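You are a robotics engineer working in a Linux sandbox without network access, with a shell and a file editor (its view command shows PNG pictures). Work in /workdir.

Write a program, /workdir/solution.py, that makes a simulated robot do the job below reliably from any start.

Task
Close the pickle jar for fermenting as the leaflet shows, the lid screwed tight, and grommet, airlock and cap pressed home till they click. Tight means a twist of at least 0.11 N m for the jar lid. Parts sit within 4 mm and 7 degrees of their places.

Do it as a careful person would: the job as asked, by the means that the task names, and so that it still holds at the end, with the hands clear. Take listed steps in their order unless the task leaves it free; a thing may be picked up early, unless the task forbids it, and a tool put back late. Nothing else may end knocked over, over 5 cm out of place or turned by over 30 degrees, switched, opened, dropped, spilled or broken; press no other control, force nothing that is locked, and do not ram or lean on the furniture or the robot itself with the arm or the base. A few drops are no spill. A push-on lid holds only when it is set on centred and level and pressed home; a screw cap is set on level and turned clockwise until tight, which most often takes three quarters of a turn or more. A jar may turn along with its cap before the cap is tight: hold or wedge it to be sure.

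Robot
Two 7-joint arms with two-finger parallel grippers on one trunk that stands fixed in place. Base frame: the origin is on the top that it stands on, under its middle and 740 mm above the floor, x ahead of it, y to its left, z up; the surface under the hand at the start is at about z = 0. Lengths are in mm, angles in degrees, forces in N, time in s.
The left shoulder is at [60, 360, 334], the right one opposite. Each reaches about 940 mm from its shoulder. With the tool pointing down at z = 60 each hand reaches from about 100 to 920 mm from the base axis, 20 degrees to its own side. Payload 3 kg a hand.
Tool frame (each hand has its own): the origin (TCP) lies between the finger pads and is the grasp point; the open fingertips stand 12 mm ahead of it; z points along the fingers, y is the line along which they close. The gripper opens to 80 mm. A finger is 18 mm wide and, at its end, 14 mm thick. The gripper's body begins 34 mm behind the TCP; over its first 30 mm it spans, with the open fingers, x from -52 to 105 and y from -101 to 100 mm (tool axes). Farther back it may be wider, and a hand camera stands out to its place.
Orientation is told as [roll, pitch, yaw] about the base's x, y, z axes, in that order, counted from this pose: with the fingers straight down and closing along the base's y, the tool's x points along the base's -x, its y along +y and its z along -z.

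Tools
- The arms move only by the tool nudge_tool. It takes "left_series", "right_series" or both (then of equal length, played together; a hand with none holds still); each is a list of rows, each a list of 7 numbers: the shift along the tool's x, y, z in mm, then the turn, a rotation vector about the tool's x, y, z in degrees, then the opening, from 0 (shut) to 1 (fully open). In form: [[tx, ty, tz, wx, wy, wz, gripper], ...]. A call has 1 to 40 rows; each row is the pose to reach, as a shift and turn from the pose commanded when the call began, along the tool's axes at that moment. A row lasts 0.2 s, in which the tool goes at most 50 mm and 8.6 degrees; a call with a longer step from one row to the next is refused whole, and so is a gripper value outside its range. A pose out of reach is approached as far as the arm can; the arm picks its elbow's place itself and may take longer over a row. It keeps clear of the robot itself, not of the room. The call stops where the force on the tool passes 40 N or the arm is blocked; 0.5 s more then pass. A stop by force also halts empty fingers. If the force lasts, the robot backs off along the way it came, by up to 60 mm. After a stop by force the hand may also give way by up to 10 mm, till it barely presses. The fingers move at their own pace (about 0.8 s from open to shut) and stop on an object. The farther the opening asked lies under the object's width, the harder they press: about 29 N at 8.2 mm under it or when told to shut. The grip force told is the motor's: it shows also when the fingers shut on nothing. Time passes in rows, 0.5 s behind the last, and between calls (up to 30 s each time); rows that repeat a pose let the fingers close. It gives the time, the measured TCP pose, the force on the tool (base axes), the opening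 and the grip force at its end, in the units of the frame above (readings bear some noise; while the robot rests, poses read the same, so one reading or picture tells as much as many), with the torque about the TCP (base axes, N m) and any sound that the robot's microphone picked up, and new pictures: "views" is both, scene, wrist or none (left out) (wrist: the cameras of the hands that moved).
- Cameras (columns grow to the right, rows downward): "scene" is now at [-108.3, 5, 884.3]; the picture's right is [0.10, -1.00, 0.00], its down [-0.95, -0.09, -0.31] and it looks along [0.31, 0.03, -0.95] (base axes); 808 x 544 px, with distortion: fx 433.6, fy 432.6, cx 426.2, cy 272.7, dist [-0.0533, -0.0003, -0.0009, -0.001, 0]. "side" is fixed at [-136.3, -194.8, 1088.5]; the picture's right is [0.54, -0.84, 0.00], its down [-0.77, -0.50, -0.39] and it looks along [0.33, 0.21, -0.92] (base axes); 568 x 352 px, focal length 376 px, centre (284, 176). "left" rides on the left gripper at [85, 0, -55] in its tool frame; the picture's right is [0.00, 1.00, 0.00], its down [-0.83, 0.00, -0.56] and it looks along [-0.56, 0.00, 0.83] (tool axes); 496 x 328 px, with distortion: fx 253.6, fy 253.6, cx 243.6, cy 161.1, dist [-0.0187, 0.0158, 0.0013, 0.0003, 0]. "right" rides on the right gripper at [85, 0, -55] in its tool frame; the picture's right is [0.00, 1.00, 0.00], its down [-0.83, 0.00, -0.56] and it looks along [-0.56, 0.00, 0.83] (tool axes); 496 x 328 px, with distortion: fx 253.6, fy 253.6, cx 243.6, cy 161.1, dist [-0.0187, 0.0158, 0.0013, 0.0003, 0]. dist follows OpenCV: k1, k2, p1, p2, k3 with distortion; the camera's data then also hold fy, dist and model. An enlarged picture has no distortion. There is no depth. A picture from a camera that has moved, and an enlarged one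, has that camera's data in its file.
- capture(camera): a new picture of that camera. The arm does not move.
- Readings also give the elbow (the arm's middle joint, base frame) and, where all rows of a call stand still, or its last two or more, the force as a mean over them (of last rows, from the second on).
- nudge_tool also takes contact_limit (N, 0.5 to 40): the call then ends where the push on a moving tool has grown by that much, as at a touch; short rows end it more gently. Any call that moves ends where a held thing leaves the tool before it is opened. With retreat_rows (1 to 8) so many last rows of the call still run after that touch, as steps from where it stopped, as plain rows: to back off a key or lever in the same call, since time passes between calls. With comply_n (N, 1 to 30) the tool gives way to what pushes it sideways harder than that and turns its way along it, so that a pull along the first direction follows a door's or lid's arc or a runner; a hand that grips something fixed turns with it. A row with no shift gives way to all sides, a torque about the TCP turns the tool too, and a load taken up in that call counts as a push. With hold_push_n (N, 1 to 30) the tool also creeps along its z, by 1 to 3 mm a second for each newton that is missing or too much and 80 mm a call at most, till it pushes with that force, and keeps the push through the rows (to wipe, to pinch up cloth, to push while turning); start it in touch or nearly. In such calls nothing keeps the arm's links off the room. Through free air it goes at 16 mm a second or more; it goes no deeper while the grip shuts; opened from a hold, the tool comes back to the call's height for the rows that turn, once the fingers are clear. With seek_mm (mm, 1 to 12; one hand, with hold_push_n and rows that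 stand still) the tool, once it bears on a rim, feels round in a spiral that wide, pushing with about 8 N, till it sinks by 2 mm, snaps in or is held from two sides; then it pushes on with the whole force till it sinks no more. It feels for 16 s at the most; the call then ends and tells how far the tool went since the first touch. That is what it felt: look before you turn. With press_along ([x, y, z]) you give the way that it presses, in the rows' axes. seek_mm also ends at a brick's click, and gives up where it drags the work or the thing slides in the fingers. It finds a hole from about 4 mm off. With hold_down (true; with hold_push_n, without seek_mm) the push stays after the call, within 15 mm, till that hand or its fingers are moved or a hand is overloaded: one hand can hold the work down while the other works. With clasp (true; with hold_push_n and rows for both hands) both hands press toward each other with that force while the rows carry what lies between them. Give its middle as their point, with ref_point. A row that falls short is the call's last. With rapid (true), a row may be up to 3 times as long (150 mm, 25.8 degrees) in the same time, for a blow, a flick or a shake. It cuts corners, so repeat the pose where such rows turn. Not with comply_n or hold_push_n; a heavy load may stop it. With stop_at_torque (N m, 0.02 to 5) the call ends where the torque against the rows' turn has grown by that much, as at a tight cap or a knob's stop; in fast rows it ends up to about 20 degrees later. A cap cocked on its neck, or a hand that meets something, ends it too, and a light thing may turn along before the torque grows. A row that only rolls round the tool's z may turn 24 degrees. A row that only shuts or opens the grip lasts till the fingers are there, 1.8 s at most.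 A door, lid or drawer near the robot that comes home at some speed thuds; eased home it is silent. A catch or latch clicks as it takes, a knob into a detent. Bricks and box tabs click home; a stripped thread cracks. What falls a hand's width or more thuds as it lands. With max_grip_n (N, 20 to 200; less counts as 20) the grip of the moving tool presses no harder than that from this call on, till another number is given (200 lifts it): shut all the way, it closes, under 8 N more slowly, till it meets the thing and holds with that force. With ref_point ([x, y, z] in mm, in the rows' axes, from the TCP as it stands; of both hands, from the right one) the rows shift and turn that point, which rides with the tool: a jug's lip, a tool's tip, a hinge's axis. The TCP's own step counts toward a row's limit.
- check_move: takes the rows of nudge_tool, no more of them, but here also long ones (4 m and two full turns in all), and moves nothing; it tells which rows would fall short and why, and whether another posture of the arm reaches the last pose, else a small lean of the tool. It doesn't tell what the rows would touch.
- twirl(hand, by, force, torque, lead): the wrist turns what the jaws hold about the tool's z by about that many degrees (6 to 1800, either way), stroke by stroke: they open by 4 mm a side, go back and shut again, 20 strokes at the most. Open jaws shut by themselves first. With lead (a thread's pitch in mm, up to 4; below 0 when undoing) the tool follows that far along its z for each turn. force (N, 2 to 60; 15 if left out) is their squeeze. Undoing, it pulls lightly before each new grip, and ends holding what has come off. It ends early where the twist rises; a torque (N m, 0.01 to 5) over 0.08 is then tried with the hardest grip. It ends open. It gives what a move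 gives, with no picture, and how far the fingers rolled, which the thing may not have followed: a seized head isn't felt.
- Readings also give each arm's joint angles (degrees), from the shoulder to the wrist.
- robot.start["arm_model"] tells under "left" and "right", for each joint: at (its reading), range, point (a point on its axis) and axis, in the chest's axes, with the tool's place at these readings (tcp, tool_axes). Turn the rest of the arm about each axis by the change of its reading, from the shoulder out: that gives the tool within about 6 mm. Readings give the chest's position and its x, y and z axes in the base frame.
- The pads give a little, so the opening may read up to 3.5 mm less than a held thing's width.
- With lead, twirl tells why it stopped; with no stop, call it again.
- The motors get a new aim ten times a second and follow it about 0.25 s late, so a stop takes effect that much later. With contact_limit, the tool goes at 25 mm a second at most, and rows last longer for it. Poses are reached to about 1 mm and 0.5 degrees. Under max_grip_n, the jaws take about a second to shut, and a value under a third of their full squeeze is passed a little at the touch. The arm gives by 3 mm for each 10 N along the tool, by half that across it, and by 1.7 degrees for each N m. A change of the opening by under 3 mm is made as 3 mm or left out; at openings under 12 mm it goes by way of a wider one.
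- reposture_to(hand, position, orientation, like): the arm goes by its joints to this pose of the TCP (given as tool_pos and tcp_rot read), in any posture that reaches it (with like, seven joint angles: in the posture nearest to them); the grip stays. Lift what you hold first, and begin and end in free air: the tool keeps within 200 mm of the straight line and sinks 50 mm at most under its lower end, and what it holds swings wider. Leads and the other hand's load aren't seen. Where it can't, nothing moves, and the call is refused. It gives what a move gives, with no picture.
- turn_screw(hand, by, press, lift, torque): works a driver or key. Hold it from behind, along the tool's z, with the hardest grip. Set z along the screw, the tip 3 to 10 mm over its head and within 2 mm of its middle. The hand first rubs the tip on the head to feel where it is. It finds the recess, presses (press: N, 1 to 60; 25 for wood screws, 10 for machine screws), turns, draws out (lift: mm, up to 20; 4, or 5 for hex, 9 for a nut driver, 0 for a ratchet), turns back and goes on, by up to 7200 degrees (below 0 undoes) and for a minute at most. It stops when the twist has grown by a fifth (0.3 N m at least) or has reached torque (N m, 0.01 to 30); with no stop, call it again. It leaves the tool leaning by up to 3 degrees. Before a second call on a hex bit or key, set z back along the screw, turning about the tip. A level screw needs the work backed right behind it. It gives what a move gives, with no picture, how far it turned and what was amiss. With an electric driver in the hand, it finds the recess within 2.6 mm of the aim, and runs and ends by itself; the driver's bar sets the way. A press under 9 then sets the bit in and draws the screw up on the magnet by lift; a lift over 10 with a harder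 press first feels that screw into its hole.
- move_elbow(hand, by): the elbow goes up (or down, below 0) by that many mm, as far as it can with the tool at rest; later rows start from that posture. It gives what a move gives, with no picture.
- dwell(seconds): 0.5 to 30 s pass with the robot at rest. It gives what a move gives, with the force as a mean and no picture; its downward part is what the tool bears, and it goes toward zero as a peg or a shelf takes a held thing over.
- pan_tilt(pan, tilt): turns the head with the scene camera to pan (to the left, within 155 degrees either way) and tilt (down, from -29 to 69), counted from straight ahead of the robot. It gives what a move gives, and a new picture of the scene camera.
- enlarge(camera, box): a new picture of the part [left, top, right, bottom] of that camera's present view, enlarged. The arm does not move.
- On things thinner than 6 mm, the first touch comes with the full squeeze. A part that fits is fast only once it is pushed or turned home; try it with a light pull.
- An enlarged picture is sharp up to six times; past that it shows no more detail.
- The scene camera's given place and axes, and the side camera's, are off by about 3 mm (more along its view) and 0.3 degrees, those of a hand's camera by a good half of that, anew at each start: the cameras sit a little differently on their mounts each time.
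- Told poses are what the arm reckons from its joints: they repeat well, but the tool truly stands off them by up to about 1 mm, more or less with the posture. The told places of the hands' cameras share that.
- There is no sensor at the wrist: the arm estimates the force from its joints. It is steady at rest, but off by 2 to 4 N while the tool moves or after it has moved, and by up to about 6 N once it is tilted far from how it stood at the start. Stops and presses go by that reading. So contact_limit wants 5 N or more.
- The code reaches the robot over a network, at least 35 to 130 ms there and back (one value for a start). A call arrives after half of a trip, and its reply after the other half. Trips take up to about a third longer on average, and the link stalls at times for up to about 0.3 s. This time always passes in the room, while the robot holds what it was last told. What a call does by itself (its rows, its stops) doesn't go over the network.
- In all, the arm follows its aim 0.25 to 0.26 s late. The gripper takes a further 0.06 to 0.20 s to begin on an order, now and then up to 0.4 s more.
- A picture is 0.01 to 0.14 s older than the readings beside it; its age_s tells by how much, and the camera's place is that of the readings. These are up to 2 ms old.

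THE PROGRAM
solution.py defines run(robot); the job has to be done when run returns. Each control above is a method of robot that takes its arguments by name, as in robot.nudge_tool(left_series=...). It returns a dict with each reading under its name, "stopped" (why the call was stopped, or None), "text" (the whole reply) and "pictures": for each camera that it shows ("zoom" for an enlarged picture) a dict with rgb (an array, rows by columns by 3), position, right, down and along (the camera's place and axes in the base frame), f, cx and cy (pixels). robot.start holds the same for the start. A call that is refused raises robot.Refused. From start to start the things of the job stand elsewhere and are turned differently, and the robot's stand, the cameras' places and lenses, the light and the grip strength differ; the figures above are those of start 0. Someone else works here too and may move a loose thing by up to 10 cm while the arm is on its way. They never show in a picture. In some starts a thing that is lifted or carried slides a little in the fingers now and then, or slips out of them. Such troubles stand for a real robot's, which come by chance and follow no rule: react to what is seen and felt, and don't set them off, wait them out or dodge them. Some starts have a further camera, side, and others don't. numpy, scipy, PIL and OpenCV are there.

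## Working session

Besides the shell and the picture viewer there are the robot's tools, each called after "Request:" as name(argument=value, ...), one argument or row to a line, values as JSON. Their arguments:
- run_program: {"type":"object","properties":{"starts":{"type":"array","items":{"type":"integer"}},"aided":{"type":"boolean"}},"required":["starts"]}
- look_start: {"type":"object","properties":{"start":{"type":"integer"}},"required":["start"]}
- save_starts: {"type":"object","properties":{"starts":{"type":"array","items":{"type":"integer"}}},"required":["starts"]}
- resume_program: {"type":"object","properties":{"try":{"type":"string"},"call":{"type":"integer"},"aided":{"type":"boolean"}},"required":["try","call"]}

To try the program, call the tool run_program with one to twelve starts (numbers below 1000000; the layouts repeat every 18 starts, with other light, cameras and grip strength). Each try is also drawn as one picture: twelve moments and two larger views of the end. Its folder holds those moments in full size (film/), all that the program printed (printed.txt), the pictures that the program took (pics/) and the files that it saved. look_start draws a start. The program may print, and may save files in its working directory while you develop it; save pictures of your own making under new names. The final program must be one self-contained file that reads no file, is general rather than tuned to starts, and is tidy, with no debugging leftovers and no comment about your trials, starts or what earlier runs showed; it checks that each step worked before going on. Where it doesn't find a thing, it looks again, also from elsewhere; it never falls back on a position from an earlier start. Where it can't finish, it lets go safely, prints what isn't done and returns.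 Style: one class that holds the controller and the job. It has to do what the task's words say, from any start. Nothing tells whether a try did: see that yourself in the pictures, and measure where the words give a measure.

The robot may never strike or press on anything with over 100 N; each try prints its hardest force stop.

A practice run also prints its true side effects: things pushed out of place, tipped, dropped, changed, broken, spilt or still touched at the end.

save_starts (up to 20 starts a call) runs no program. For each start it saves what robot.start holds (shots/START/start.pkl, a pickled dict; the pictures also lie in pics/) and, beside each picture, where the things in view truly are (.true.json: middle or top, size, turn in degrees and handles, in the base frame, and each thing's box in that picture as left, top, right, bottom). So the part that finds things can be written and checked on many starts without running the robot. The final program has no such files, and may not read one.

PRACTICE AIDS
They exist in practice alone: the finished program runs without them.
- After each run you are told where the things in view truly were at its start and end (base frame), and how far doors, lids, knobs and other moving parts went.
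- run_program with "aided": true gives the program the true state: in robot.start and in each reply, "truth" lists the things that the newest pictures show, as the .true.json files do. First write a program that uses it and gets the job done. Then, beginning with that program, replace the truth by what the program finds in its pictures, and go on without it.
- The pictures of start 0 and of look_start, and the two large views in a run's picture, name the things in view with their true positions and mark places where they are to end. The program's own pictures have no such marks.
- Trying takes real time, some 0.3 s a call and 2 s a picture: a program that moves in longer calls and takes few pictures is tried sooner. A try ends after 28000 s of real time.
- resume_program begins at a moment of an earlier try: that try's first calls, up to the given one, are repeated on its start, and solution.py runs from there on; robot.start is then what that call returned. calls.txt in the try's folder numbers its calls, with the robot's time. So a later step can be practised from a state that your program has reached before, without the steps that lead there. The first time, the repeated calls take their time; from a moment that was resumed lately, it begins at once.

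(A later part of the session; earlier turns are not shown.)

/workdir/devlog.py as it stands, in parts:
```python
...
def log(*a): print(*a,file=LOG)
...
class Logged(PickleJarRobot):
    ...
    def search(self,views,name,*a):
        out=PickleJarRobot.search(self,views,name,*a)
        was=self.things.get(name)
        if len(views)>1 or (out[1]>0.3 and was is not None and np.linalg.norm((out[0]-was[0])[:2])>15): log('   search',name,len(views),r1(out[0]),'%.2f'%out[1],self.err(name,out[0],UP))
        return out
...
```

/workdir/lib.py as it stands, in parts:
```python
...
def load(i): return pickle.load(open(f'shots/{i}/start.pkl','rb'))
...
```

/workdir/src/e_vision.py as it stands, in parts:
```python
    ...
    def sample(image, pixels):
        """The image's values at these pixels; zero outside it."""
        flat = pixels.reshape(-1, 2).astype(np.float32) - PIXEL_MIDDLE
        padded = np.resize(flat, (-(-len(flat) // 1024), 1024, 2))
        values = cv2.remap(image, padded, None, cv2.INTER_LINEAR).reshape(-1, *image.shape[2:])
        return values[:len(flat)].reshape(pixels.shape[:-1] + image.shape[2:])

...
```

Request:
run_program(
  starts=[0,1,2,3,4,5,6,7,8,9,10,17],
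  aided=true,
)

```text
start 0: the program ran to its end; ended at 615 s after 412 calls; force stops 0; side effects: none; picture: runs/018_start0/film.png
truly, at the start (base frame, mm): pickle jar middle [163.0, -6.0, 85.0], turned -72.0 degrees; pickle press middle [198.0, 158.0, 20.0], turned -67.0 degrees; stoneware weight middle [103.0, -149.0, 15.0], turned -62.0 degrees; airlock bell middle [226.0, 256.0, 22.0], turned -84.0 degrees; jar lid middle [82.0, 215.0, 17.0], turned -102.0 degrees; rubber grommet middle [239.0, -144.0, 29.0], turned -74.0 degrees; airlock middle [256.0, -204.0, 49.0], turned -74.0 degrees; dust cap middle [-1.0, -196.0, 7.0], turned -63.0 degrees; leaflet middle [444.0, 295.0, 133.0], turned -97.0 degrees; parts block middle [248.0, -175.0, 14.0], turned -74.0 degrees
truly, at the end (base frame, mm): pickle jar middle [160.0, -4.0, 85.0], turned -74.0 degrees; airlock bell middle [160.0, -6.0, 239.0], turned -85.0 degrees; jar lid middle [160.0, -4.0, 174.0], turned 158.0 degrees; rubber grommet middle [160.0, -4.0, 192.0], turned 24.0 degrees; airlock middle [160.0, -4.0, 222.0], turned -75.0 degrees; dust cap middle [-1.0, -196.0, 7.0], turned -63.0 degrees; leaflet middle [444.0, 295.0, 133.0], turned -97.0 degrees
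TROUBLE not found: bell
done 5 real 1717 ['snap', 'snap']

start 1: the program ran to its end; ended at 185 s after 122 calls; force stops 0; side effects: none; picture: runs/018_start1/film.png
truly, at the start (base frame, mm): pickle jar middle [165.0, 52.0, 85.0], turned -113.0 degrees; pickle press middle [211.0, 209.0, 20.0], turned -86.0 degrees; stoneware weight middle [129.0, -106.0, 15.0], turned -120.0 degrees; airlock bell middle [162.0, 293.0, 22.0], turned -100.0 degrees; jar lid middle [52.0, 213.0, 17.0], turned -62.0 degrees; rubber grommet middle [249.0, -158.0, 29.0], turned -97.0 degrees; airlock middle [241.0, -219.0, 49.0], turned -97.0 degrees; dust cap middle [57.0, -234.0, 7.0], turned -118.0 degrees; leaflet middle [421.0, 316.0, 133.0], turned -93.0 degrees; parts block middle [245.0, -190.0, 14.0], turned -97.0 degrees
truly, at the end (base frame, mm): pickle jar middle [165.0, 52.0, 85.0], turned -113.0 degrees; pickle press middle [165.0, 52.0, 145.0], turned -85.0 degrees; stoneware weight middle [165.0, 52.0, 142.0], turned -90.0 degrees; airlock bell middle [162.0, 293.0, 22.0], turned -100.0 degrees; jar lid middle [278.0, -27.0, 17.0], turned -43.0 degrees; rubber grommet middle [249.0, -158.0, 29.0], turned -97.0 degrees; airlock middle [241.0, -219.0, 49.0], turned -97.0 degrees; dust cap middle [57.0, -234.0, 7.0], turned -118.0 degrees; parts block middle [245.0, -190.0, 14.0], turned -97.0 degrees; leaflet middle [421.0, 316.0, 133.0], turned -93.0 degrees
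               ~~~~~~~~~~~^^^^^^^^^^^^^^^^^^^^^^^
  File "solution.py", line 459, in sample
    return values[:len(flat)].reshape(*pixels.shape[:-1], *image.shape[2:])
           ~~~~~~~~~~~~~~~~~~~~~~~~~~^^^^^^^^^^^^^^^^^^^^^^^^^^^^^^^^^^^^^^
TypeError: reshape() takes exactly 1 argument (0 given)

done 2 real 527 []

start 2: the program ran to its end; ended at 49 s after 30 calls; force stops 0; side effects: pickles press is still touched; picture: runs/018_start2/film.png
truly, at the start (base frame, mm): pickle jar middle [173.0, 55.0, 85.0], turned -116.0 degrees; pickle press middle [230.0, 177.0, 20.0], turned -90.0 degrees; stoneware weight middle [138.0, -184.0, 15.0], turned -95.0 degrees; airlock bell middle [166.0, 321.0, 22.0], turned -81.0 degrees; jar lid middle [24.0, 122.0, 17.0], turned -64.0 degrees; rubber grommet middle [342.0, -94.0, 29.0], turned -62.0 degrees; airlock middle [371.0, -149.0, 49.0], turned -62.0 degrees; dust cap middle [-5.0, -168.0, 7.0], turned -54.0 degrees; leaflet middle [432.0, 312.0, 133.0], turned -100.0 degrees
truly, at the end (base frame, mm): pickle jar middle [106.0, 42.0, 85.0], turned -114.0 degrees; pickle press middle [176.0, 64.0, 387.0], turned 172.0 degrees; stoneware weight middle [138.0, -184.0, 15.0], turned -95.0 degrees; airlock bell middle [166.0, 321.0, 22.0], turned -81.0 degrees; jar lid middle [24.0, 122.0, 17.0], turned -64.0 degrees; dust cap middle [-5.0, -168.0, 7.0], turned -54.0 degrees
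               ~~~~~~~~~~~^^^^^^^^^^^^^^^^^^^^^^^
  File "solution.py", line 459, in sample
    return values[:len(flat)].reshape(*pixels.shape[:-1], *image.shape[2:])
           ~~~~~~~~~~~~~~~~~~~~~~~~~~^^^^^^^^^^^^^^^^^^^^^^^^^^^^^^^^^^^^^^
TypeError: reshape() takes exactly 1 argument (0 given)

done 0 real 136 []

start 3: the program ran to its end; ended at 616 s after 428 calls; force stops 0; side effects: none; picture: runs/018_start3/film.png
truly, at the start (base frame, mm): pickle jar middle [140.0, 48.0, 85.0], turned -72.0 degrees; pickle press middle [248.0, 177.0, 20.0], turned -100.0 degrees; stoneware weight middle [185.0, -183.0, 15.0], turned -102.0 degrees; airlock bell middle [256.0, 333.0, 22.0], turned -62.0 degrees; jar lid middle [13.0, 197.0, 17.0], turned -108.0 degrees; rubber grommet middle [282.0, -107.0, 29.0], turned -67.0 degrees; airlock middle [307.0, -164.0, 49.0], turned -67.0 degrees; dust cap middle [58.0, -163.0, 7.0], turned -64.0 degrees; parts block middle [295.0, -137.0, 14.0], turned -67.0 degrees; leaflet middle [424.0, 283.0, 133.0], turned -92.0 degrees
truly, at the end (base frame, mm): pickle jar middle [144.0, 51.0, 85.0], turned -65.0 degrees; pickle press middle [145.0, 53.0, 145.0], turned 20.0 degrees; stoneware weight middle [145.0, 53.0, 142.0], turned 144.0 degrees; airlock bell middle [142.0, 54.0, 239.0], turned -79.0 degrees; jar lid middle [144.0, 51.0, 174.0], turned 103.0 degrees; rubber grommet middle [144.0, 51.0, 192.0], turned -96.0 degrees; airlock middle [144.0, 51.0, 222.0], turned -76.0 degrees; dust cap middle [58.0, -163.0, 7.0], turned -64.0 degrees; leaflet middle [424.0, 283.0, 133.0], turned -92.0 degrees
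TROUBLE not found: bell
done 5 real 1765 ['snap', 'snap']

start 4: the program ran to its end; ended at 32 s after 19 calls; force stops 0; side effects: none; picture: runs/018_start4/film.png
truly, at the start (base frame, mm): pickle jar middle [190.0, -10.0, 85.0], turned -107.0 degrees; pickle press middle [307.0, 155.0, 20.0], turned -114.0 degrees; stoneware weight middle [140.0, -182.0, 15.0], turned -111.0 degrees; airlock bell middle [44.0, 239.0, 22.0], turned -106.0 degrees; jar lid middle [75.0, 144.0, 17.0], turned -110.0 degrees; rubber grommet middle [268.0, -192.0, 29.0], turned -94.0 degrees; airlock middle [263.0, -254.0, 49.0], turned -94.0 degrees; dust cap middle [152.0, -273.0, 7.0], turned -68.0 degrees; parts block middle [265.0, -224.0, 14.0], turned -94.0 degrees; leaflet middle [514.0, 272.0, 133.0], turned -90.0 degrees
truly, at the end (base frame, mm): pickle jar middle [190.0, -10.0, 85.0], turned -107.0 degrees; pickle press middle [257.0, 184.0, 20.0], turned -114.0 degrees; stoneware weight middle [140.0, -182.0, 15.0], turned -111.0 degrees; airlock bell middle [44.0, 239.0, 22.0], turned -106.0 degrees; jar lid middle [75.0, 144.0, 17.0], turned -110.0 degrees; rubber grommet middle [268.0, -192.0, 29.0], turned -94.0 degrees; airlock middle [263.0, -254.0, 49.0], turned -94.0 degrees; dust cap middle [152.0, -273.0, 7.0], turned -68.0 degrees; leaflet middle [514.0, 272.0, 133.0], turned -90.0 degrees; parts block middle [265.0, -224.0, 14.0], turned -94.0 degrees
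               ~~~~~~~~~~~^^^^^^^^^^^^^^^^^^^^^^^
  File "solution.py", line 459, in sample
    return values[:len(flat)].reshape(*pixels.shape[:-1], *image.shape[2:])
           ~~~~~~~~~~~~~~~~~~~~~~~~~~^^^^^^^^^^^^^^^^^^^^^^^^^^^^^^^^^^^^^^
TypeError: reshape() takes exactly 1 argument (0 given)

done 0 real 87 []

start 5: the program ran to its end; ended at 819 s after 530 calls; force stops 0; side effects: none; picture: runs/018_start5/film.png
truly, at the start (base frame, mm): pickle jar middle [114.0, -169.0, 85.0], turned 63.0 degrees; pickle press middle [-45.0, -179.0, 20.0], turned 100.0 degrees; stoneware weight middle [235.0, -16.0, 15.0], turned 90.0 degrees; airlock bell middle [176.0, -425.0, 22.0], turned 96.0 degrees; jar lid middle [286.0, -315.0, 17.0], turned 96.0 degrees; rubber grommet middle [121.0, 104.0, 29.0], turned 119.0 degrees; airlock middle [91.0, 158.0, 49.0], turned 119.0 degrees; dust cap middle [213.0, 127.0, 7.0], turned 85.0 degrees
truly, at the end (base frame, mm): pickle jar middle [117.0, -169.0, 85.0], turned 61.0 degrees; pickle press middle [116.0, -171.0, 145.0], turned 4.0 degrees; stoneware weight middle [116.0, -171.0, 142.0], turned 78.0 degrees; airlock bell middle [117.0, -170.0, 239.0], turned -129.0 degrees; jar lid middle [117.0, -169.0, 174.0], turned -66.0 degrees; rubber grommet middle [117.0, -169.0, 192.0], turned -64.0 degrees; airlock middle [117.0, -169.0, 222.0], turned 92.0 degrees; dust cap middle [213.0, 127.0, 7.0], turned 85.0 degrees
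TROUBLE not found: jar, bell
done 5 real 2198 ['snap', 'snap']

start 6: the program ran to its end; ended at 49 s after 31 calls; force stops 0; side effects: pickles press is still touched; picture: runs/018_start6/film.png
truly, at the start (base frame, mm): pickle jar middle [196.0, 41.0, 85.0], turned -111.0 degrees; pickle press middle [138.0, 211.0, 20.0], turned -122.0 degrees; stoneware weight middle [68.0, -139.0, 15.0], turned -80.0 degrees; airlock bell middle [292.0, 226.0, 22.0], turned -107.0 degrees; jar lid middle [8.0, 204.0, 17.0], turned -87.0 degrees; rubber grommet middle [217.0, -109.0, 29.0], turned -76.0 degrees; airlock middle [232.0, -169.0, 49.0], turned -76.0 degrees; dust cap middle [101.0, -222.0, 7.0], turned -89.0 degrees; leaflet middle [491.0, 339.0, 133.0], turned -99.0 degrees
truly, at the end (base frame, mm): pickle jar middle [196.0, 41.0, 85.0], turned -111.0 degrees; pickle press middle [195.0, 28.0, 387.0], turned -93.0 degrees; stoneware weight middle [68.0, -139.0, 15.0], turned -80.0 degrees; airlock bell middle [292.0, 226.0, 22.0], turned -107.0 degrees; jar lid middle [8.0, 204.0, 17.0], turned -87.0 degrees; rubber grommet middle [217.0, -109.0, 29.0], turned -76.0 degrees; airlock middle [232.0, -169.0, 49.0], turned -76.0 degrees; dust cap middle [101.0, -222.0, 7.0], turned -89.0 degrees; parts block middle [225.0, -140.0, 14.0], turned -76.0 degrees
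               ~~~~~~~~~~~^^^^^^^^^^^^^^^^^^^^^^^
  File "solution.py", line 459, in sample
    return values[:len(flat)].reshape(*pixels.shape[:-1], *image.shape[2:])
           ~~~~~~~~~~~~~~~~~~~~~~~~~~^^^^^^^^^^^^^^^^^^^^^^^^^^^^^^^^^^^^^^
TypeError: reshape() takes exactly 1 argument (0 given)

done 0 real 125 []

start 7: the program ran to its end; ended at 626 s after 420 calls; force stops 0; side effects: none; picture: runs/018_start7/film.png
truly, at the start (base frame, mm): pickle jar middle [229.0, 28.0, 85.0], turned -102.0 degrees; pickle press middle [224.0, 167.0, 20.0], turned -89.0 degrees; stoneware weight middle [145.0, -97.0, 15.0], turned -79.0 degrees; airlock bell middle [138.0, 247.0, 22.0], turned -92.0 degrees; jar lid middle [53.0, 183.0, 17.0], turned -107.0 degrees; rubber grommet middle [282.0, -114.0, 29.0], turned -106.0 degrees; airlock middle [265.0, -174.0, 49.0], turned -106.0 degrees; dust cap middle [-10.0, -231.0, 7.0], turned -59.0 degrees; leaflet middle [422.0, 408.0, 133.0], turned -96.0 degrees
truly, at the end (base frame, mm): pickle jar middle [227.0, 31.0, 85.0], turned -103.0 degrees; pickle press middle [228.0, 33.0, 145.0], turned -127.0 degrees; stoneware weight middle [227.0, 33.0, 142.0], turned -26.0 degrees; airlock bell middle [227.0, 30.0, 239.0], turned -117.0 degrees; jar lid middle [227.0, 31.0, 174.0], turned 99.0 degrees; rubber grommet middle [227.0, 31.0, 192.0], turned -107.0 degrees; airlock middle [227.0, 31.0, 222.0], turned -100.0 degrees; dust cap middle [-10.0, -231.0, 7.0], turned -59.0 degrees; leaflet middle [422.0, 408.0, 133.0], turned -96.0 degrees
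TROUBLE not found: jar, bell
done 5 real 1695 ['snap', 'snap']

start 8: the program ran to its end; ended at 304 s after 193 calls; force stops 0; side effects: pickles grommet is still touched; picture: runs/018_start8/film.png
truly, at the start (base frame, mm): pickle jar middle [404.0, 225.0, 85.0], turned 100.0 degrees; pickle press middle [382.0, 39.0, 20.0], turned 88.0 degrees; stoneware weight middle [401.0, 432.0, 15.0], turned 60.0 degrees; airlock bell middle [452.0, -109.0, 22.0], turned 61.0 degrees; jar lid middle [515.0, 97.0, 17.0], turned 85.0 degrees; rubber grommet middle [264.0, 328.0, 29.0], turned 111.0 degrees; airlock middle [242.0, 386.0, 49.0], turned 111.0 degrees; dust cap middle [342.0, 568.0, 7.0], turned 58.0 degrees; parts block middle [252.0, 358.0, 14.0], turned 111.0 degrees
truly, at the end (base frame, mm): pickle jar middle [408.0, 225.0, 85.0], turned 92.0 degrees; pickle press middle [408.0, 223.0, 145.0], turned 60.0 degrees; stoneware weight middle [408.0, 223.0, 142.0], turned 18.0 degrees; airlock bell middle [452.0, -109.0, 22.0], turned 61.0 degrees; jar lid middle [408.0, 225.0, 174.0], turned -82.0 degrees; rubber grommet middle [404.0, 226.0, 384.0], turned 35.0 degrees; airlock middle [242.0, 386.0, 49.0], turned 111.0 degrees; dust cap middle [342.0, 568.0, 7.0], turned 58.0 degrees; parts block middle [252.0, 358.0, 14.0], turned 111.0 degrees
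               ~~~~~~~~~~~^^^^^^^^^^^^^^^^^^^^^^^
  File "solution.py", line 459, in sample
    return values[:len(flat)].reshape(*pixels.shape[:-1], *image.shape[2:])
           ~~~~~~~~~~~~~~~~~~~~~~~~~~^^^^^^^^^^^^^^^^^^^^^^^^^^^^^^^^^^^^^^
TypeError: reshape() takes exactly 1 argument (0 given)

done 3 real 919 []

start 9: the program ran to its end; ended at 638 s after 428 calls; force stops 0; side effects: none; picture: runs/018_start9/film.png
truly, at the start (base frame, mm): pickle jar middle [195.0, 5.0, 85.0], turned -62.0 degrees; pickle press middle [190.0, 131.0, 20.0], turned -73.0 degrees; stoneware weight middle [53.0, -207.0, 15.0], turned -92.0 degrees; airlock bell middle [197.0, 256.0, 22.0], turned -99.0 degrees; jar lid middle [65.0, 193.0, 17.0], turned -108.0 degrees; rubber grommet middle [320.0, -77.0, 29.0], turned -64.0 degrees; airlock middle [347.0, -133.0, 49.0], turned -64.0 degrees; dust cap middle [182.0, -356.0, 7.0], turned -115.0 degrees; leaflet middle [458.0, 284.0, 133.0], turned -76.0 degrees; parts block middle [334.0, -106.0, 14.0], turned -64.0 degrees
truly, at the end (base frame, mm): pickle jar middle [193.0, 7.0, 85.0], turned -65.0 degrees; pickle press middle [193.0, 10.0, 145.0], turned 153.0 degrees; stoneware weight middle [193.0, 9.0, 142.0], turned -150.0 degrees; airlock bell middle [193.0, 7.0, 239.0], turned -99.0 degrees; jar lid middle [193.0, 7.0, 174.0], turned 80.0 degrees; rubber grommet middle [193.0, 7.0, 192.0], turned -29.0 degrees; airlock middle [193.0, 7.0, 222.0], turned -23.0 degrees; dust cap middle [182.0, -356.0, 7.0], turned -115.0 degrees; leaflet middle [463.0, 286.0, 133.0], turned -75.0 degrees
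TROUBLE not found: bell
done 5 real 1777 ['snap', 'snap']

start 10: the program ran to its end; ended at 87 s after 61 calls; force stops 0; side effects: none; picture: runs/018_start10/film.png
truly, at the start (base frame, mm): pickle jar middle [148.0, -10.0, 85.0], turned -89.0 degrees; pickle press middle [227.0, 234.0, 20.0], turned -82.0 degrees; stoneware weight middle [86.0, -176.0, 15.0], turned -125.0 degrees; airlock bell middle [213.0, 316.0, 22.0], turned -130.0 degrees; jar lid middle [57.0, 216.0, 17.0], turned -89.0 degrees; rubber grommet middle [339.0, -97.0, 29.0], turned -102.0 degrees; airlock middle [326.0, -158.0, 49.0], turned -102.0 degrees; dust cap middle [223.0, -166.0, 7.0], turned -90.0 degrees; leaflet middle [468.0, 224.0, 133.0], turned -105.0 degrees; parts block middle [333.0, -129.0, 14.0], turned -102.0 degrees
truly, at the end (base frame, mm): pickle jar middle [148.0, -10.0, 85.0], turned -89.0 degrees; pickle press middle [148.0, -9.0, 145.0], turned -93.0 degrees; stoneware weight middle [138.0, -218.0, 15.0], turned -125.0 degrees; airlock bell middle [213.0, 316.0, 22.0], turned -130.0 degrees; jar lid middle [57.0, 216.0, 17.0], turned -89.0 degrees; rubber grommet middle [339.0, -97.0, 29.0], turned -102.0 degrees; airlock middle [326.0, -158.0, 49.0], turned -102.0 degrees; dust cap middle [223.0, -166.0, 7.0], turned -90.0 degrees; parts block middle [333.0, -129.0, 14.0], turned -102.0 degrees
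               ~~~~~~~~~~~^^^^^^^^^^^^^^^^^^^^^^^
  File "solution.py", line 459, in sample
    return values[:len(flat)].reshape(*pixels.shape[:-1], *image.shape[2:])
           ~~~~~~~~~~~~~~~~~~~~~~~~~~^^^^^^^^^^^^^^^^^^^^^^^^^^^^^^^^^^^^^^
TypeError: reshape() takes exactly 1 argument (0 given)

done 1 real 233 []

start 17: the program ran to its end; ended at 119 s after 88 calls; force stops 0; side effects: none; picture: runs/018_start17/film.png
truly, at the start (base frame, mm): pickle jar middle [178.0, 1.0, 85.0], turned -101.0 degrees; pickle press middle [310.0, 201.0, 20.0], turned -56.0 degrees; stoneware weight middle [105.0, -114.0, 15.0], turned -80.0 degrees; airlock bell middle [259.0, 284.0, 22.0], turned -96.0 degrees; jar lid middle [109.0, 137.0, 17.0], turned -70.0 degrees; rubber grommet middle [343.0, -121.0, 29.0], turned -96.0 degrees; airlock middle [336.0, -183.0, 49.0], turned -96.0 degrees; dust cap middle [114.0, -189.0, 7.0], turned -88.0 degrees; leaflet middle [504.0, 241.0, 133.0], turned -96.0 degrees; parts block middle [339.0, -153.0, 14.0], turned -96.0 degrees
truly, at the end (base frame, mm): pickle jar middle [178.0, 1.0, 85.0], turned -101.0 degrees; pickle press middle [178.0, 1.0, 145.0], turned -65.0 degrees; stoneware weight middle [26.0, -124.0, 15.0], turned -74.0 degrees; airlock bell middle [259.0, 284.0, 22.0], turned -96.0 degrees; jar lid middle [109.0, 137.0, 17.0], turned -70.0 degrees; rubber grommet middle [343.0, -121.0, 29.0], turned -96.0 degrees; airlock middle [336.0, -183.0, 49.0], turned -96.0 degrees; dust cap middle [114.0, -189.0, 7.0], turned -88.0 degrees; parts block middle [339.0, -153.0, 14.0], turned -96.0 degrees
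               ~~~~~~~~~~~^^^^^^^^^^^^^^^^^^^^^^^
  File "solution.py", line 459, in sample
    return values[:len(flat)].reshape(*pixels.shape[:-1], *image.shape[2:])
           ~~~~~~~~~~~~~~~~~~~~~~~~~~^^^^^^^^^^^^^^^^^^^^^^^^^^^^^^^^^^^^^^
TypeError: reshape() takes exactly 1 argument (0 given)

done 1 real 313 []
```

```bash
cd /workdir
sed -i 's/return values\[:len(flat)\].reshape(\*pixels.shape\[:-1\], \*image.shape\[2:\])/return values[:len(flat)].reshape(pixels.shape[:-1] + image.shape[2:])/' src/e_vision.py
for s in 0 1 2 3 4 5 6 7 8 9 10 17; do echo "--- $s"; grep -h "^!! \(pick_up\|insert\|inspect\|tamp\|set_down\|screw\|survey\)\|search [a-z]* 1 \|left the tool\|thud" runs/018_start$s/log.txt | cut -c1-120 | head -8; done
```

```text
--- 0
   search jar 1 [149.7, -15.5, 0.0] 0.30 err [-10.3, -11.5, 0.0] tilt 0
!! inspect Trouble('the bell does not sit in its place')
!! survey Trouble('not found: bell')
!! survey Trouble('not found: bell')
!! survey Trouble('not found: bell')
--- 1
   search airlock 1 [125.0, -327.5, 8.0] 0.38 err [-116.0, -108.5, 0.0] tilt 0
   search airlock 1 [125.0, -237.5, 8.0] 0.31 err [-116.0, -18.5, 0.0] tilt 0
   search lid 1 [280.0, -28.1, 0.0] 0.68 err [2.0, -1.1, 0.0] tilt 0
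!! pick_up TypeError('reshape() takes exactly 1 argument (0 given)')
--- 2
   search jar 1 [167.0, 47.0, 0.0] 0.44 err [-6.0, -8.0, 0.0] tilt 0
   search jar 1 [99.0, 43.0, 0.0] 0.35 err [-7.0, 1.0, 0.0] tilt 0
!! insert TypeError('reshape() takes exactly 1 argument (0 given)')
--- 3
!! insert Trouble('the lid cannot be brought to the jar')
   search jar 1 [135.2, 62.8, 0.0] 0.31 err [-8.8, 11.8, 0.0] tilt 0
!! inspect Trouble('the bell does not sit in its place')
!! survey Trouble('not found: bell')
!! survey Trouble('not found: bell')
!! survey Trouble('not found: bell')
--- 4
   search press 1 [259.0, 183.0, 0.0] 0.60 err [2.0, -1.0, 0.0] tilt 0
!! pick_up TypeError('reshape() takes exactly 1 argument (0 given)')
--- 5
   search jar 1 [127.0, -169.0, 0.0] 0.30 err [13.0, 0.0, 0.0] tilt 0
!! insert Trouble('the airlock does not sit in the left hand as it should')
!! inspect Trouble('the bell does not sit in its place')
!! survey Trouble('not found: jar, bell')
!! survey Trouble('not found: jar, bell')
!! survey Trouble('not found: jar, bell')
--- 6
   search jar 1 [195.0, 51.0, 0.0] 0.51 err [-1.0, 10.0, 0.0] tilt 0
!! insert TypeError('reshape() takes exactly 1 argument (0 given)')
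--- 7
!! inspect Trouble('the bell does not sit in its place')
!! survey Trouble('not found: jar, bell')
!! survey Trouble('not found: jar, bell')
!! survey Trouble('not found: jar, bell')
--- 8
   search jar 1 [403.0, 211.0, 0.0] 0.33 err [-1.0, -14.0, 0.0] tilt 0
   search lid 1 [503.0, 91.0, 0.0] 0.41 err [-12.0, -6.0, 0.0] tilt 0
   search jar 1 [402.7, 248.0, 0.0] 0.42 err [-5.3, 23.0, 0.0] tilt 0
!! insert TypeError('reshape() takes exactly 1 argument (0 given)')
--- 9
   search jar 1 [191.0, -13.0, 0.0] 0.35 err [-4.0, -18.0, 0.0] tilt 0
   search jar 1 [186.1, 20.2, 0.0] 0.32 err [-6.9, 13.2, 0.0] tilt 0
   search bell 1 [200.0, 242.5, 0.0] 0.37 err [3.0, -13.5, -0.5] tilt 0
!! inspect Trouble('the bell does not sit in its place')
!! survey Trouble('not found: bell')
!! survey Trouble('not found: bell')
!! survey Trouble('not found: bell')
--- 10
   search weight 1 [137.5, -216.5, 0.0] 0.66 err [-0.5, 1.5, -0.5] tilt 0
!! pick_up TypeError('reshape() takes exactly 1 argument (0 given)')
--- 17
  37.4 nudge r [311.8, 202.4, 102.9] [0.0, -0.1, 120.0] F [0.3, 0.3, 0.2] Mz 0.02 w 0.0 30.5  [': the held thing left th
!! insert Trouble('the right hand was stopped on its way: stopped in row 2 (right hand): the held thing left the tool; t
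!! mount Trouble('the right hand was stopped on its way: stopped in row 2 (right hand): the held thing left the tool; th
   search jar 1 [171.0, 7.0, 0.0] 0.46 err [-7.0, 6.0, 0.0] tilt 0
   search weight 1 [28.5, -122.3, 0.0] 0.64 err [2.5, 1.7, -0.5] tilt 0
!! pick_up TypeError('reshape() takes exactly 1 argument (0 given)')
```

```bash
cd /workdir && cat > t_stats.py <<'F'
import sys,re,glob,numpy as np,collections
S=collections.defaultdict(list)
for f in glob.glob(sys.argv[1]+'/log.txt'):
    ctx=''
    for l in open(f):
        if l.startswith('=='): ctx=l.split()[1:]
        m=re.search(r'FIT(\d+) (\w+) \[(.*?)\] moved \[(.*?)\] lean ([\d.]+) q ([\d.]+) err \[(.*?)\]',l)
        if m:
            n=m.group(2); e=[float(x) for x in m.group(7).split(',')]
            S[(ctx[0],ctx[1] if len(ctx)>1 and ctx[0]!='screw_lid' else '',n)].append((float(m.group(6)),np.hypot(*e[:2]),e[2],float(m.group(5))))
for k in sorted(S):
    a=np.array(S[k]); print('%-28s n%3d q %.2f %.2f  xy %.1f %.1f  z %.1f..%.1f lean %.1f'%(' '.join(k),len(a),a[:,0].min(),np.median(a[:,0]),np.median(a[:,1]),a[:,1].max(),a[:,2].min(),a[:,2].max(),a[:,3].max()))
F
python3 t_stats.py 'runs/018_*'
```

```text
insert airlock airlock       n 11 q 0.27 0.42  xy 0.5 1.4  z -1.0..0.6 lean 0.4
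insert airlock grommet       n 10 q 0.63 0.67  xy 0.7 1.6  z -0.5..-0.5 lean 0.0
insert airlock lid           n  5 q 0.52 0.57  xy 0.4 1.4  z 0.0..0.0 lean 0.0
insert bell airlock          n 10 q 0.42 0.48  xy 1.4 1.9  z 2.0..2.0 lean 0.0
insert bell bell             n 10 q 0.55 0.61  xy 1.8 2.0  z -2.5..-0.4 lean 7.8
insert bell lid              n  5 q 0.51 0.52  xy 1.2 1.7  z 0.0..0.0 lean 0.0
insert grommet grommet       n 10 q 0.39 0.45  xy 0.7 1.3  z -0.7..1.3 lean 0.4
insert grommet lid           n 15 q 0.48 0.54  xy 0.9 1.4  z 0.0..0.0 lean 0.0
insert lid jar               n 18 q 0.43 0.48  xy 0.3 1.7  z 0.0..0.0 lean 0.0
insert lid lid               n 12 q 0.46 0.50  xy 1.0 1.5  z -0.9..0.5 lean 8.3
insert press jar             n 27 q 0.41 0.47  xy 0.5 1.3  z 0.0..0.0 lean 0.0
insert press press           n 18 q 0.52 0.56  xy 0.5 1.5  z -1.1..0.4 lean 1.2
insert weight jar            n  7 q 0.48 0.50  xy 0.5 1.4  z 0.0..0.0 lean 0.0
insert weight press          n 14 q 0.39 0.43  xy 0.7 1.1  z 0.0..0.0 lean 0.0
insert weight weight         n 14 q 0.46 0.52  xy 0.5 1.4  z -0.9..0.9 lean 3.0
inspect left airlock         n  4 q 0.51 0.56  xy 0.9 1.6  z 0.0..0.9 lean 0.0
inspect left bell            n  1 q 0.00 0.00  xy 0.6 0.6  z 1.5..1.5 lean 0.0
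inspect left grommet         n  2 q 0.60 0.60  xy 1.3 1.6  z -1.2..-0.1 lean 0.0
inspect left lid             n  2 q 0.51 0.53  xy 1.2 1.4  z -0.1..0.8 lean 0.0
inspect left press           n  1 q 0.42 0.42  xy 0.9 0.9  z -0.0..-0.0 lean 0.0
inspect left weight          n  7 q 0.45 0.50  xy 0.6 1.5  z -1.1..0.8 lean 0.0
inspect right airlock        n  1 q 0.57 0.57  xy 0.6 0.6  z 0.5..0.5 lean 0.0
inspect right bell           n  4 q 0.00 0.00  xy 1.0 5.5  z 1.5..1.5 lean 0.0
inspect right grommet        n  3 q 0.59 0.63  xy 1.4 1.5  z -2.8..-0.1 lean 0.0
inspect right lid            n  4 q 0.49 0.53  xy 1.0 1.2  z 0.0..0.4 lean 0.0
inspect right press          n  8 q 0.48 0.52  xy 0.5 1.0  z -1.2..-0.3 lean 0.0
pick_up airlock airlock      n 18 q 0.43 0.53  xy 0.8 1.6  z -0.3..1.3 lean 0.4
pick_up bell bell            n 21 q 0.49 0.58  xy 1.1 3.8  z -2.3..0.2 lean 6.6
pick_up grommet grommet      n 21 q 0.41 0.59  xy 0.6 1.7  z -0.5..1.0 lean 0.4
pick_up lid lid              n 24 q 0.48 0.58  xy 1.0 1.9  z -1.0..1.1 lean 0.9
pick_up press press          n 40 q 0.09 0.62  xy 0.8 43.8  z -0.7..1.0 lean 1.9
pick_up weight weight        n 28 q 0.04 0.56  xy 0.7 72.1  z -1.2..0.4 lean 1.2
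screw_lid  lid               n 37 q 0.48 0.53  xy 1.0 1.8  z -0.7..1.1 lean 0.0
set_down  airlock            n  1 q 0.49 0.49  xy 0.3 0.3  z 0.3..0.3 lean 0.2
set_down  bell               n  2 q 0.61 0.70  xy 3.0 3.9  z -0.3..0.0 lean 0.9
set_down  grommet            n  1 q 0.42 0.42  xy 1.0 1.0  z 0.8..0.8 lean 0.1
set_down  lid                n  2 q 0.51 0.52  xy 1.1 1.5  z -0.5..-0.1 lean 0.4
set_down  press              n  1 q 0.64 0.64  xy 0.9 0.9  z -0.4..-0.4 lean 0.5
set_down  weight             n  1 q 0.52 0.52  xy 0.6 0.6  z -0.2..-0.2 lean 0.3
tamp grommet grommet         n  1 q 0.68 0.68  xy 0.8 0.8  z -0.2..-0.2 lean 0.0
```

```bash
cd /workdir && grep -H "FIT.* \(lid\|weight\|bell\) .*lean \([3-9]\|1[0-9]\)" runs/018_*/log.txt | cut -c10-150; grep -H "FIT.*airlock.* q 0.[23]" runs/018_*/log.txt | cut -c10-150;  grep -H "FIT.*bell.* q 0.00" runs/018_*/log.txt | cut -c10-60; echo; grep -H -B8 "== tamp" runs/018_*/log.txt | cut -c10-170; echo; grep -B12 -m1 "^!! insert" runs/018_start3/log.txt | cut -c1-150
```

```text
start0/log.txt:   FIT084 bell [160.1, -5.1, 319.5] moved [0.3, -0.6, -0.4] lean 5.4 q 0.60 err [-0.9, 1.7, -2.1] tilt 1
start0/log.txt:   FIT088 bell [160.1, -5.2, 281.2] moved [-0.2, 0.4, 1.3] lean 7.1 q 0.63 err [-0.6, -0.5, -0.4] tilt 7
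start3/log.txt:   FIT039 lid [132.5, 51.0, 215.0] moved [-3.9, 6.8, -9.9] lean 8.3 q 0.46 err [0.6, -1.1, -0.2] tilt 9
start3/log.txt:   FIT082 bell [145.0, 50.4, 319.5] moved [0.2, -0.4, -0.2] lean 3.4 q 0.62 err [-0.7, 1.5, -2.1] tilt 2
start5/log.txt:   FIT102 bell [171.0, -422.0, 26.4] moved [-4.4, 2.5, 0.4] lean 6.6 q 0.64 err [-1.9, 0.7, -0.2] tilt 1
start5/log.txt:   FIT111 bell [116.6, -169.9, 319.3] moved [-0.0, 0.6, -1.1] lean 7.7 q 0.55 err [0.7, -1.7, -0.4] tilt 1
start5/log.txt:   FIT115 bell [118.1, -171.4, 278.9] moved [0.0, -0.6, 0.3] lean 3.6 q 0.57 err [0.1, -2.0, -0.7] tilt 7
start7/log.txt:   FIT083 bell [226.5, 30.8, 319.1] moved [0.2, -0.4, -1.0] lean 6.5 q 0.60 err [-0.7, 1.0, -1.5] tilt 1
start9/log.txt:   FIT030 weight [195.9, 5.1, 224.6] moved [0.3, 0.5, -0.3] lean 3.0 q 0.53 err [-0.5, 0.4, 0.1] tilt 1
start9/log.txt:   FIT085 bell [193.1, 7.2, 318.2] moved [-0.0, 0.0, -1.9] lean 7.8 q 0.59 err [-0.4, 1.7, -1.5] tilt 1
start9/log.txt:   FIT089 bell [193.9, 6.5, 279.7] moved [-0.2, 0.4, 0.9] lean 5.9 q 0.63 err [0.1, -0.4, -0.9] tilt 6
start0/log.txt:   FIT076 airlock [159.4, -5.2, 214.4] moved [0.0, 0.0, -0.1] lean 0.2 q 0.38 err [0.5, -0.0, 0.4] tilt 0
start5/log.txt:   FIT086 airlock [117.6, -169.0, 254.2] moved [0.1, 0.1, -0.5] lean 0.4 q 0.27 err [0.5, -1.3, 0.2] tilt 0
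start5/log.txt:   FIT092 airlock [107.9, -159.7, 255.1] moved [0.1, 0.1, -0.4] lean 0.4 q 0.32 err [-0.3, -0.9, 0.1] tilt 0
start5/log.txt:   FIT096 airlock [117.0, -170.6, 214.0] moved [0.2, 0.2, 0.0] lean 0.3 q 0.38 err [-0.1, -0.4, 0.0] tilt 0
start0/log.txt:   FIT089 bell [160.0, -5.5, 219.0] 
start3/log.txt:   FIT087 bell [144.8, 49.3, 219.0] 
start5/log.txt:   FIT116 bell [117.6, -169.9, 219.0
start7/log.txt:   FIT088 bell [227.2, 30.0, 219.0] 
start9/log.txt:   FIT090 bell [194.1, 6.1, 219.0] m

start9/log.txt- 357.5 nudge r [193.7, 7.0, 203.7] [0.0, 0.0, 119.8] F [-3.1, -3.7, 19.0] Mz -0.04 w 22.1 20.2  
start9/log.txt- 358.6 nudge r [193.8, 7.1, 203.7] [0.1, 0.1, 119.8] F [-5.9, -6.9, 26.7] Mz -0.06 w 22.1 19.7  
start9/log.txt- 359.4 nudge r [193.7, 7.1, 203.7] [0.0, 0.1, 119.8] F [-2.9, -7.9, 28.0] Mz -0.04 w 22.1 20.6  
start9/log.txt- 360.2 nudge r [193.8, 7.1, 203.7] [0.0, 0.1, 119.9] F [-3.2, -8.6, 30.7] Mz -0.01 w 22.1 20.2  
start9/log.txt- 361.3 nudge r [193.8, 7.1, 203.7] [0.1, 0.2, 119.8] F [-2.6, -3.7, 10.9] Mz -0.04 w 21.9 19.9  
start9/log.txt- 363.1 nudge r [193.5, 6.9, 203.8] [0.1, 0.2, 119.8] F [-1.1, 1.4, -0.1] Mz 0.02 w 37.9 0.1 {'max_grip_n': 200} 
start9/log.txt- 364.9 nudge r [194.0, 6.2, 249.6] [0.0, 0.2, 119.8] F [-1.9, 1.1, -0.5] Mz 0.03 w 38.1 0.0  
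start9/log.txt- 365.7 nudge r [193.8, 8.4, 253.6] [0.0, 0.2, 119.8] F [-1.6, 1.4, -1.8] Mz 0.0 w 38.1 0.0  
start9/log.txt:== tamp grommet

   REFUSED reposture_to it found no way there; nothing moved
   REFUSED reposture_to it found no way there; nothing moved
   plan None
   REFUSED reposture_to it found no way there; nothing moved
   REFUSED reposture_to it found no way there; nothing moved
   REFUSED reposture_to it found no way there; nothing moved
   REFUSED reposture_to it found no way there; nothing moved
   REFUSED reposture_to it found no way there; nothing moved
   REFUSED reposture_to it found no way there; nothing moved
   REFUSED reposture_to it found no way there; nothing moved
   REFUSED reposture_to it found no way there; nothing moved
   plan None
!! insert Trouble('the lid cannot be brought to the jar')
```

```bash
cd /workdir && awk '/== pick_up lid/{p=1} p{print} /^!! insert/{exit}' runs/018_start3/log.txt | grep -v "FIT" | uniq -c | cut -c5-135 | tail -32; python3 - <<'F'
import pickle,glob
last=None
for f in sorted(glob.glob('runs/018_start9/fit*.pkl')+glob.glob('runs/018_start9/view*.pkl'),key=lambda f:f.split('/')[-1].replace('view','fit')):
    t=pickle.load(open(f,'rb'))['truth'].get('leaflet')
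    if t and t['centre']!=last: last=t['centre']; print(f,last)
F
```

```text
  1 == pick_up lid
  1  121.6 nudge l [140.3, 46.3, 254.1] [-0.2, -0.7, 120.1] F [0.6, -1.4, -0.4] Mz -0.12 w 35.0 0.0  
  1  123.1 nudge l [141.6, 46.5, 399.6] [0.1, -0.9, 119.7] F [-0.3, -0.7, -1.1] Mz -0.11 w 35.0 0.0  
  1  130.7 repos l [-58.0, 683.2, 763.8] [-0.2, 0.2, 110.1] F [0.9, -0.4, 0.3] Mz 0.0 w 35.0 0.1  
  1  137.4 repos r [12.6, 196.1, 400.1] [0.1, 0.3, 100.1] F [0.0, -1.0, 0.4] Mz 0.11 w 22.2 0.1  
  1    plan ('right', 'park', 110.0, 'room', 9, [4.8, 10.6, 94.7, 108.8, -11.1, 72.4, 3.0])
  1  139.4 nudge r [12.8, 196.1, 400.1] [0.1, 0.2, 100.1] F [0.0, -1.0, 0.4] Mz 0.12 w 63.6 0.2 {'max_grip_n': 200} 
  1  142.2 nudge r [11.2, 196.7, 101.0] [0.1, -0.1, 100.2] F [-0.7, -0.2, 1.2] Mz 0.25 w 63.6 0.0  
  1  143.6 nudge r [13.9, 196.5, 57.0] [0.1, -0.1, 99.7] F [-0.2, -0.3, 0.2] Mz 0.38 w 63.6 0.0  
  1  144.4 nudge r [12.9, 195.6, 57.2] [-0.3, 0.2, 100.2] F [-0.3, 0.1, -0.3] Mz 0.29 w 63.6 0.0  
  1  146.5 nudge r [13.4, 196.1, 30.9] [0.1, -0.1, 99.7] F [-1.8, -0.6, 0.4] Mz 0.17 w 63.6 0.2 {'contact_limit': 8} 
  1  148.0 nudge r [13.4, 196.0, 30.8] [0.1, -0.1, 99.7] F [-1.9, -0.8, 1.2] Mz 0.18 w 40.7 33.0 {'max_grip_n': 200} 
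  1  149.6 nudge r [13.5, 195.9, 56.5] [0.1, -0.1, 99.7] F [-0.7, -1.0, -1.2] Mz -0.18 w 40.7 33.0  
  1 == insert lid
  1  152.9 nudge r [11.5, 195.4, 100.7] [0.1, -0.2, 100.2] F [-1.4, -0.7, -0.7] Mz 0.13 w 40.7 32.7  
  1  155.3 nudge r [11.2, 197.4, 400.7] [-0.2, 0.0, 100.1] F [-1.2, -0.1, -0.2] Mz 0.02 w 40.7 33.1  
  8    REFUSED reposture_to it found no way there; nothing moved
  1    plan None
  8    REFUSED reposture_to it found no way there; nothing moved
  1    plan None
  8    REFUSED reposture_to it found no way there; nothing moved
  1    plan None
  1 !! insert Trouble('the lid cannot be brought to the jar')
runs/018_start9/view001.pkl [458.0, 284.0, 133.0]
runs/018_start9/view024.pkl [463.0, 286.0, 133.0]
```

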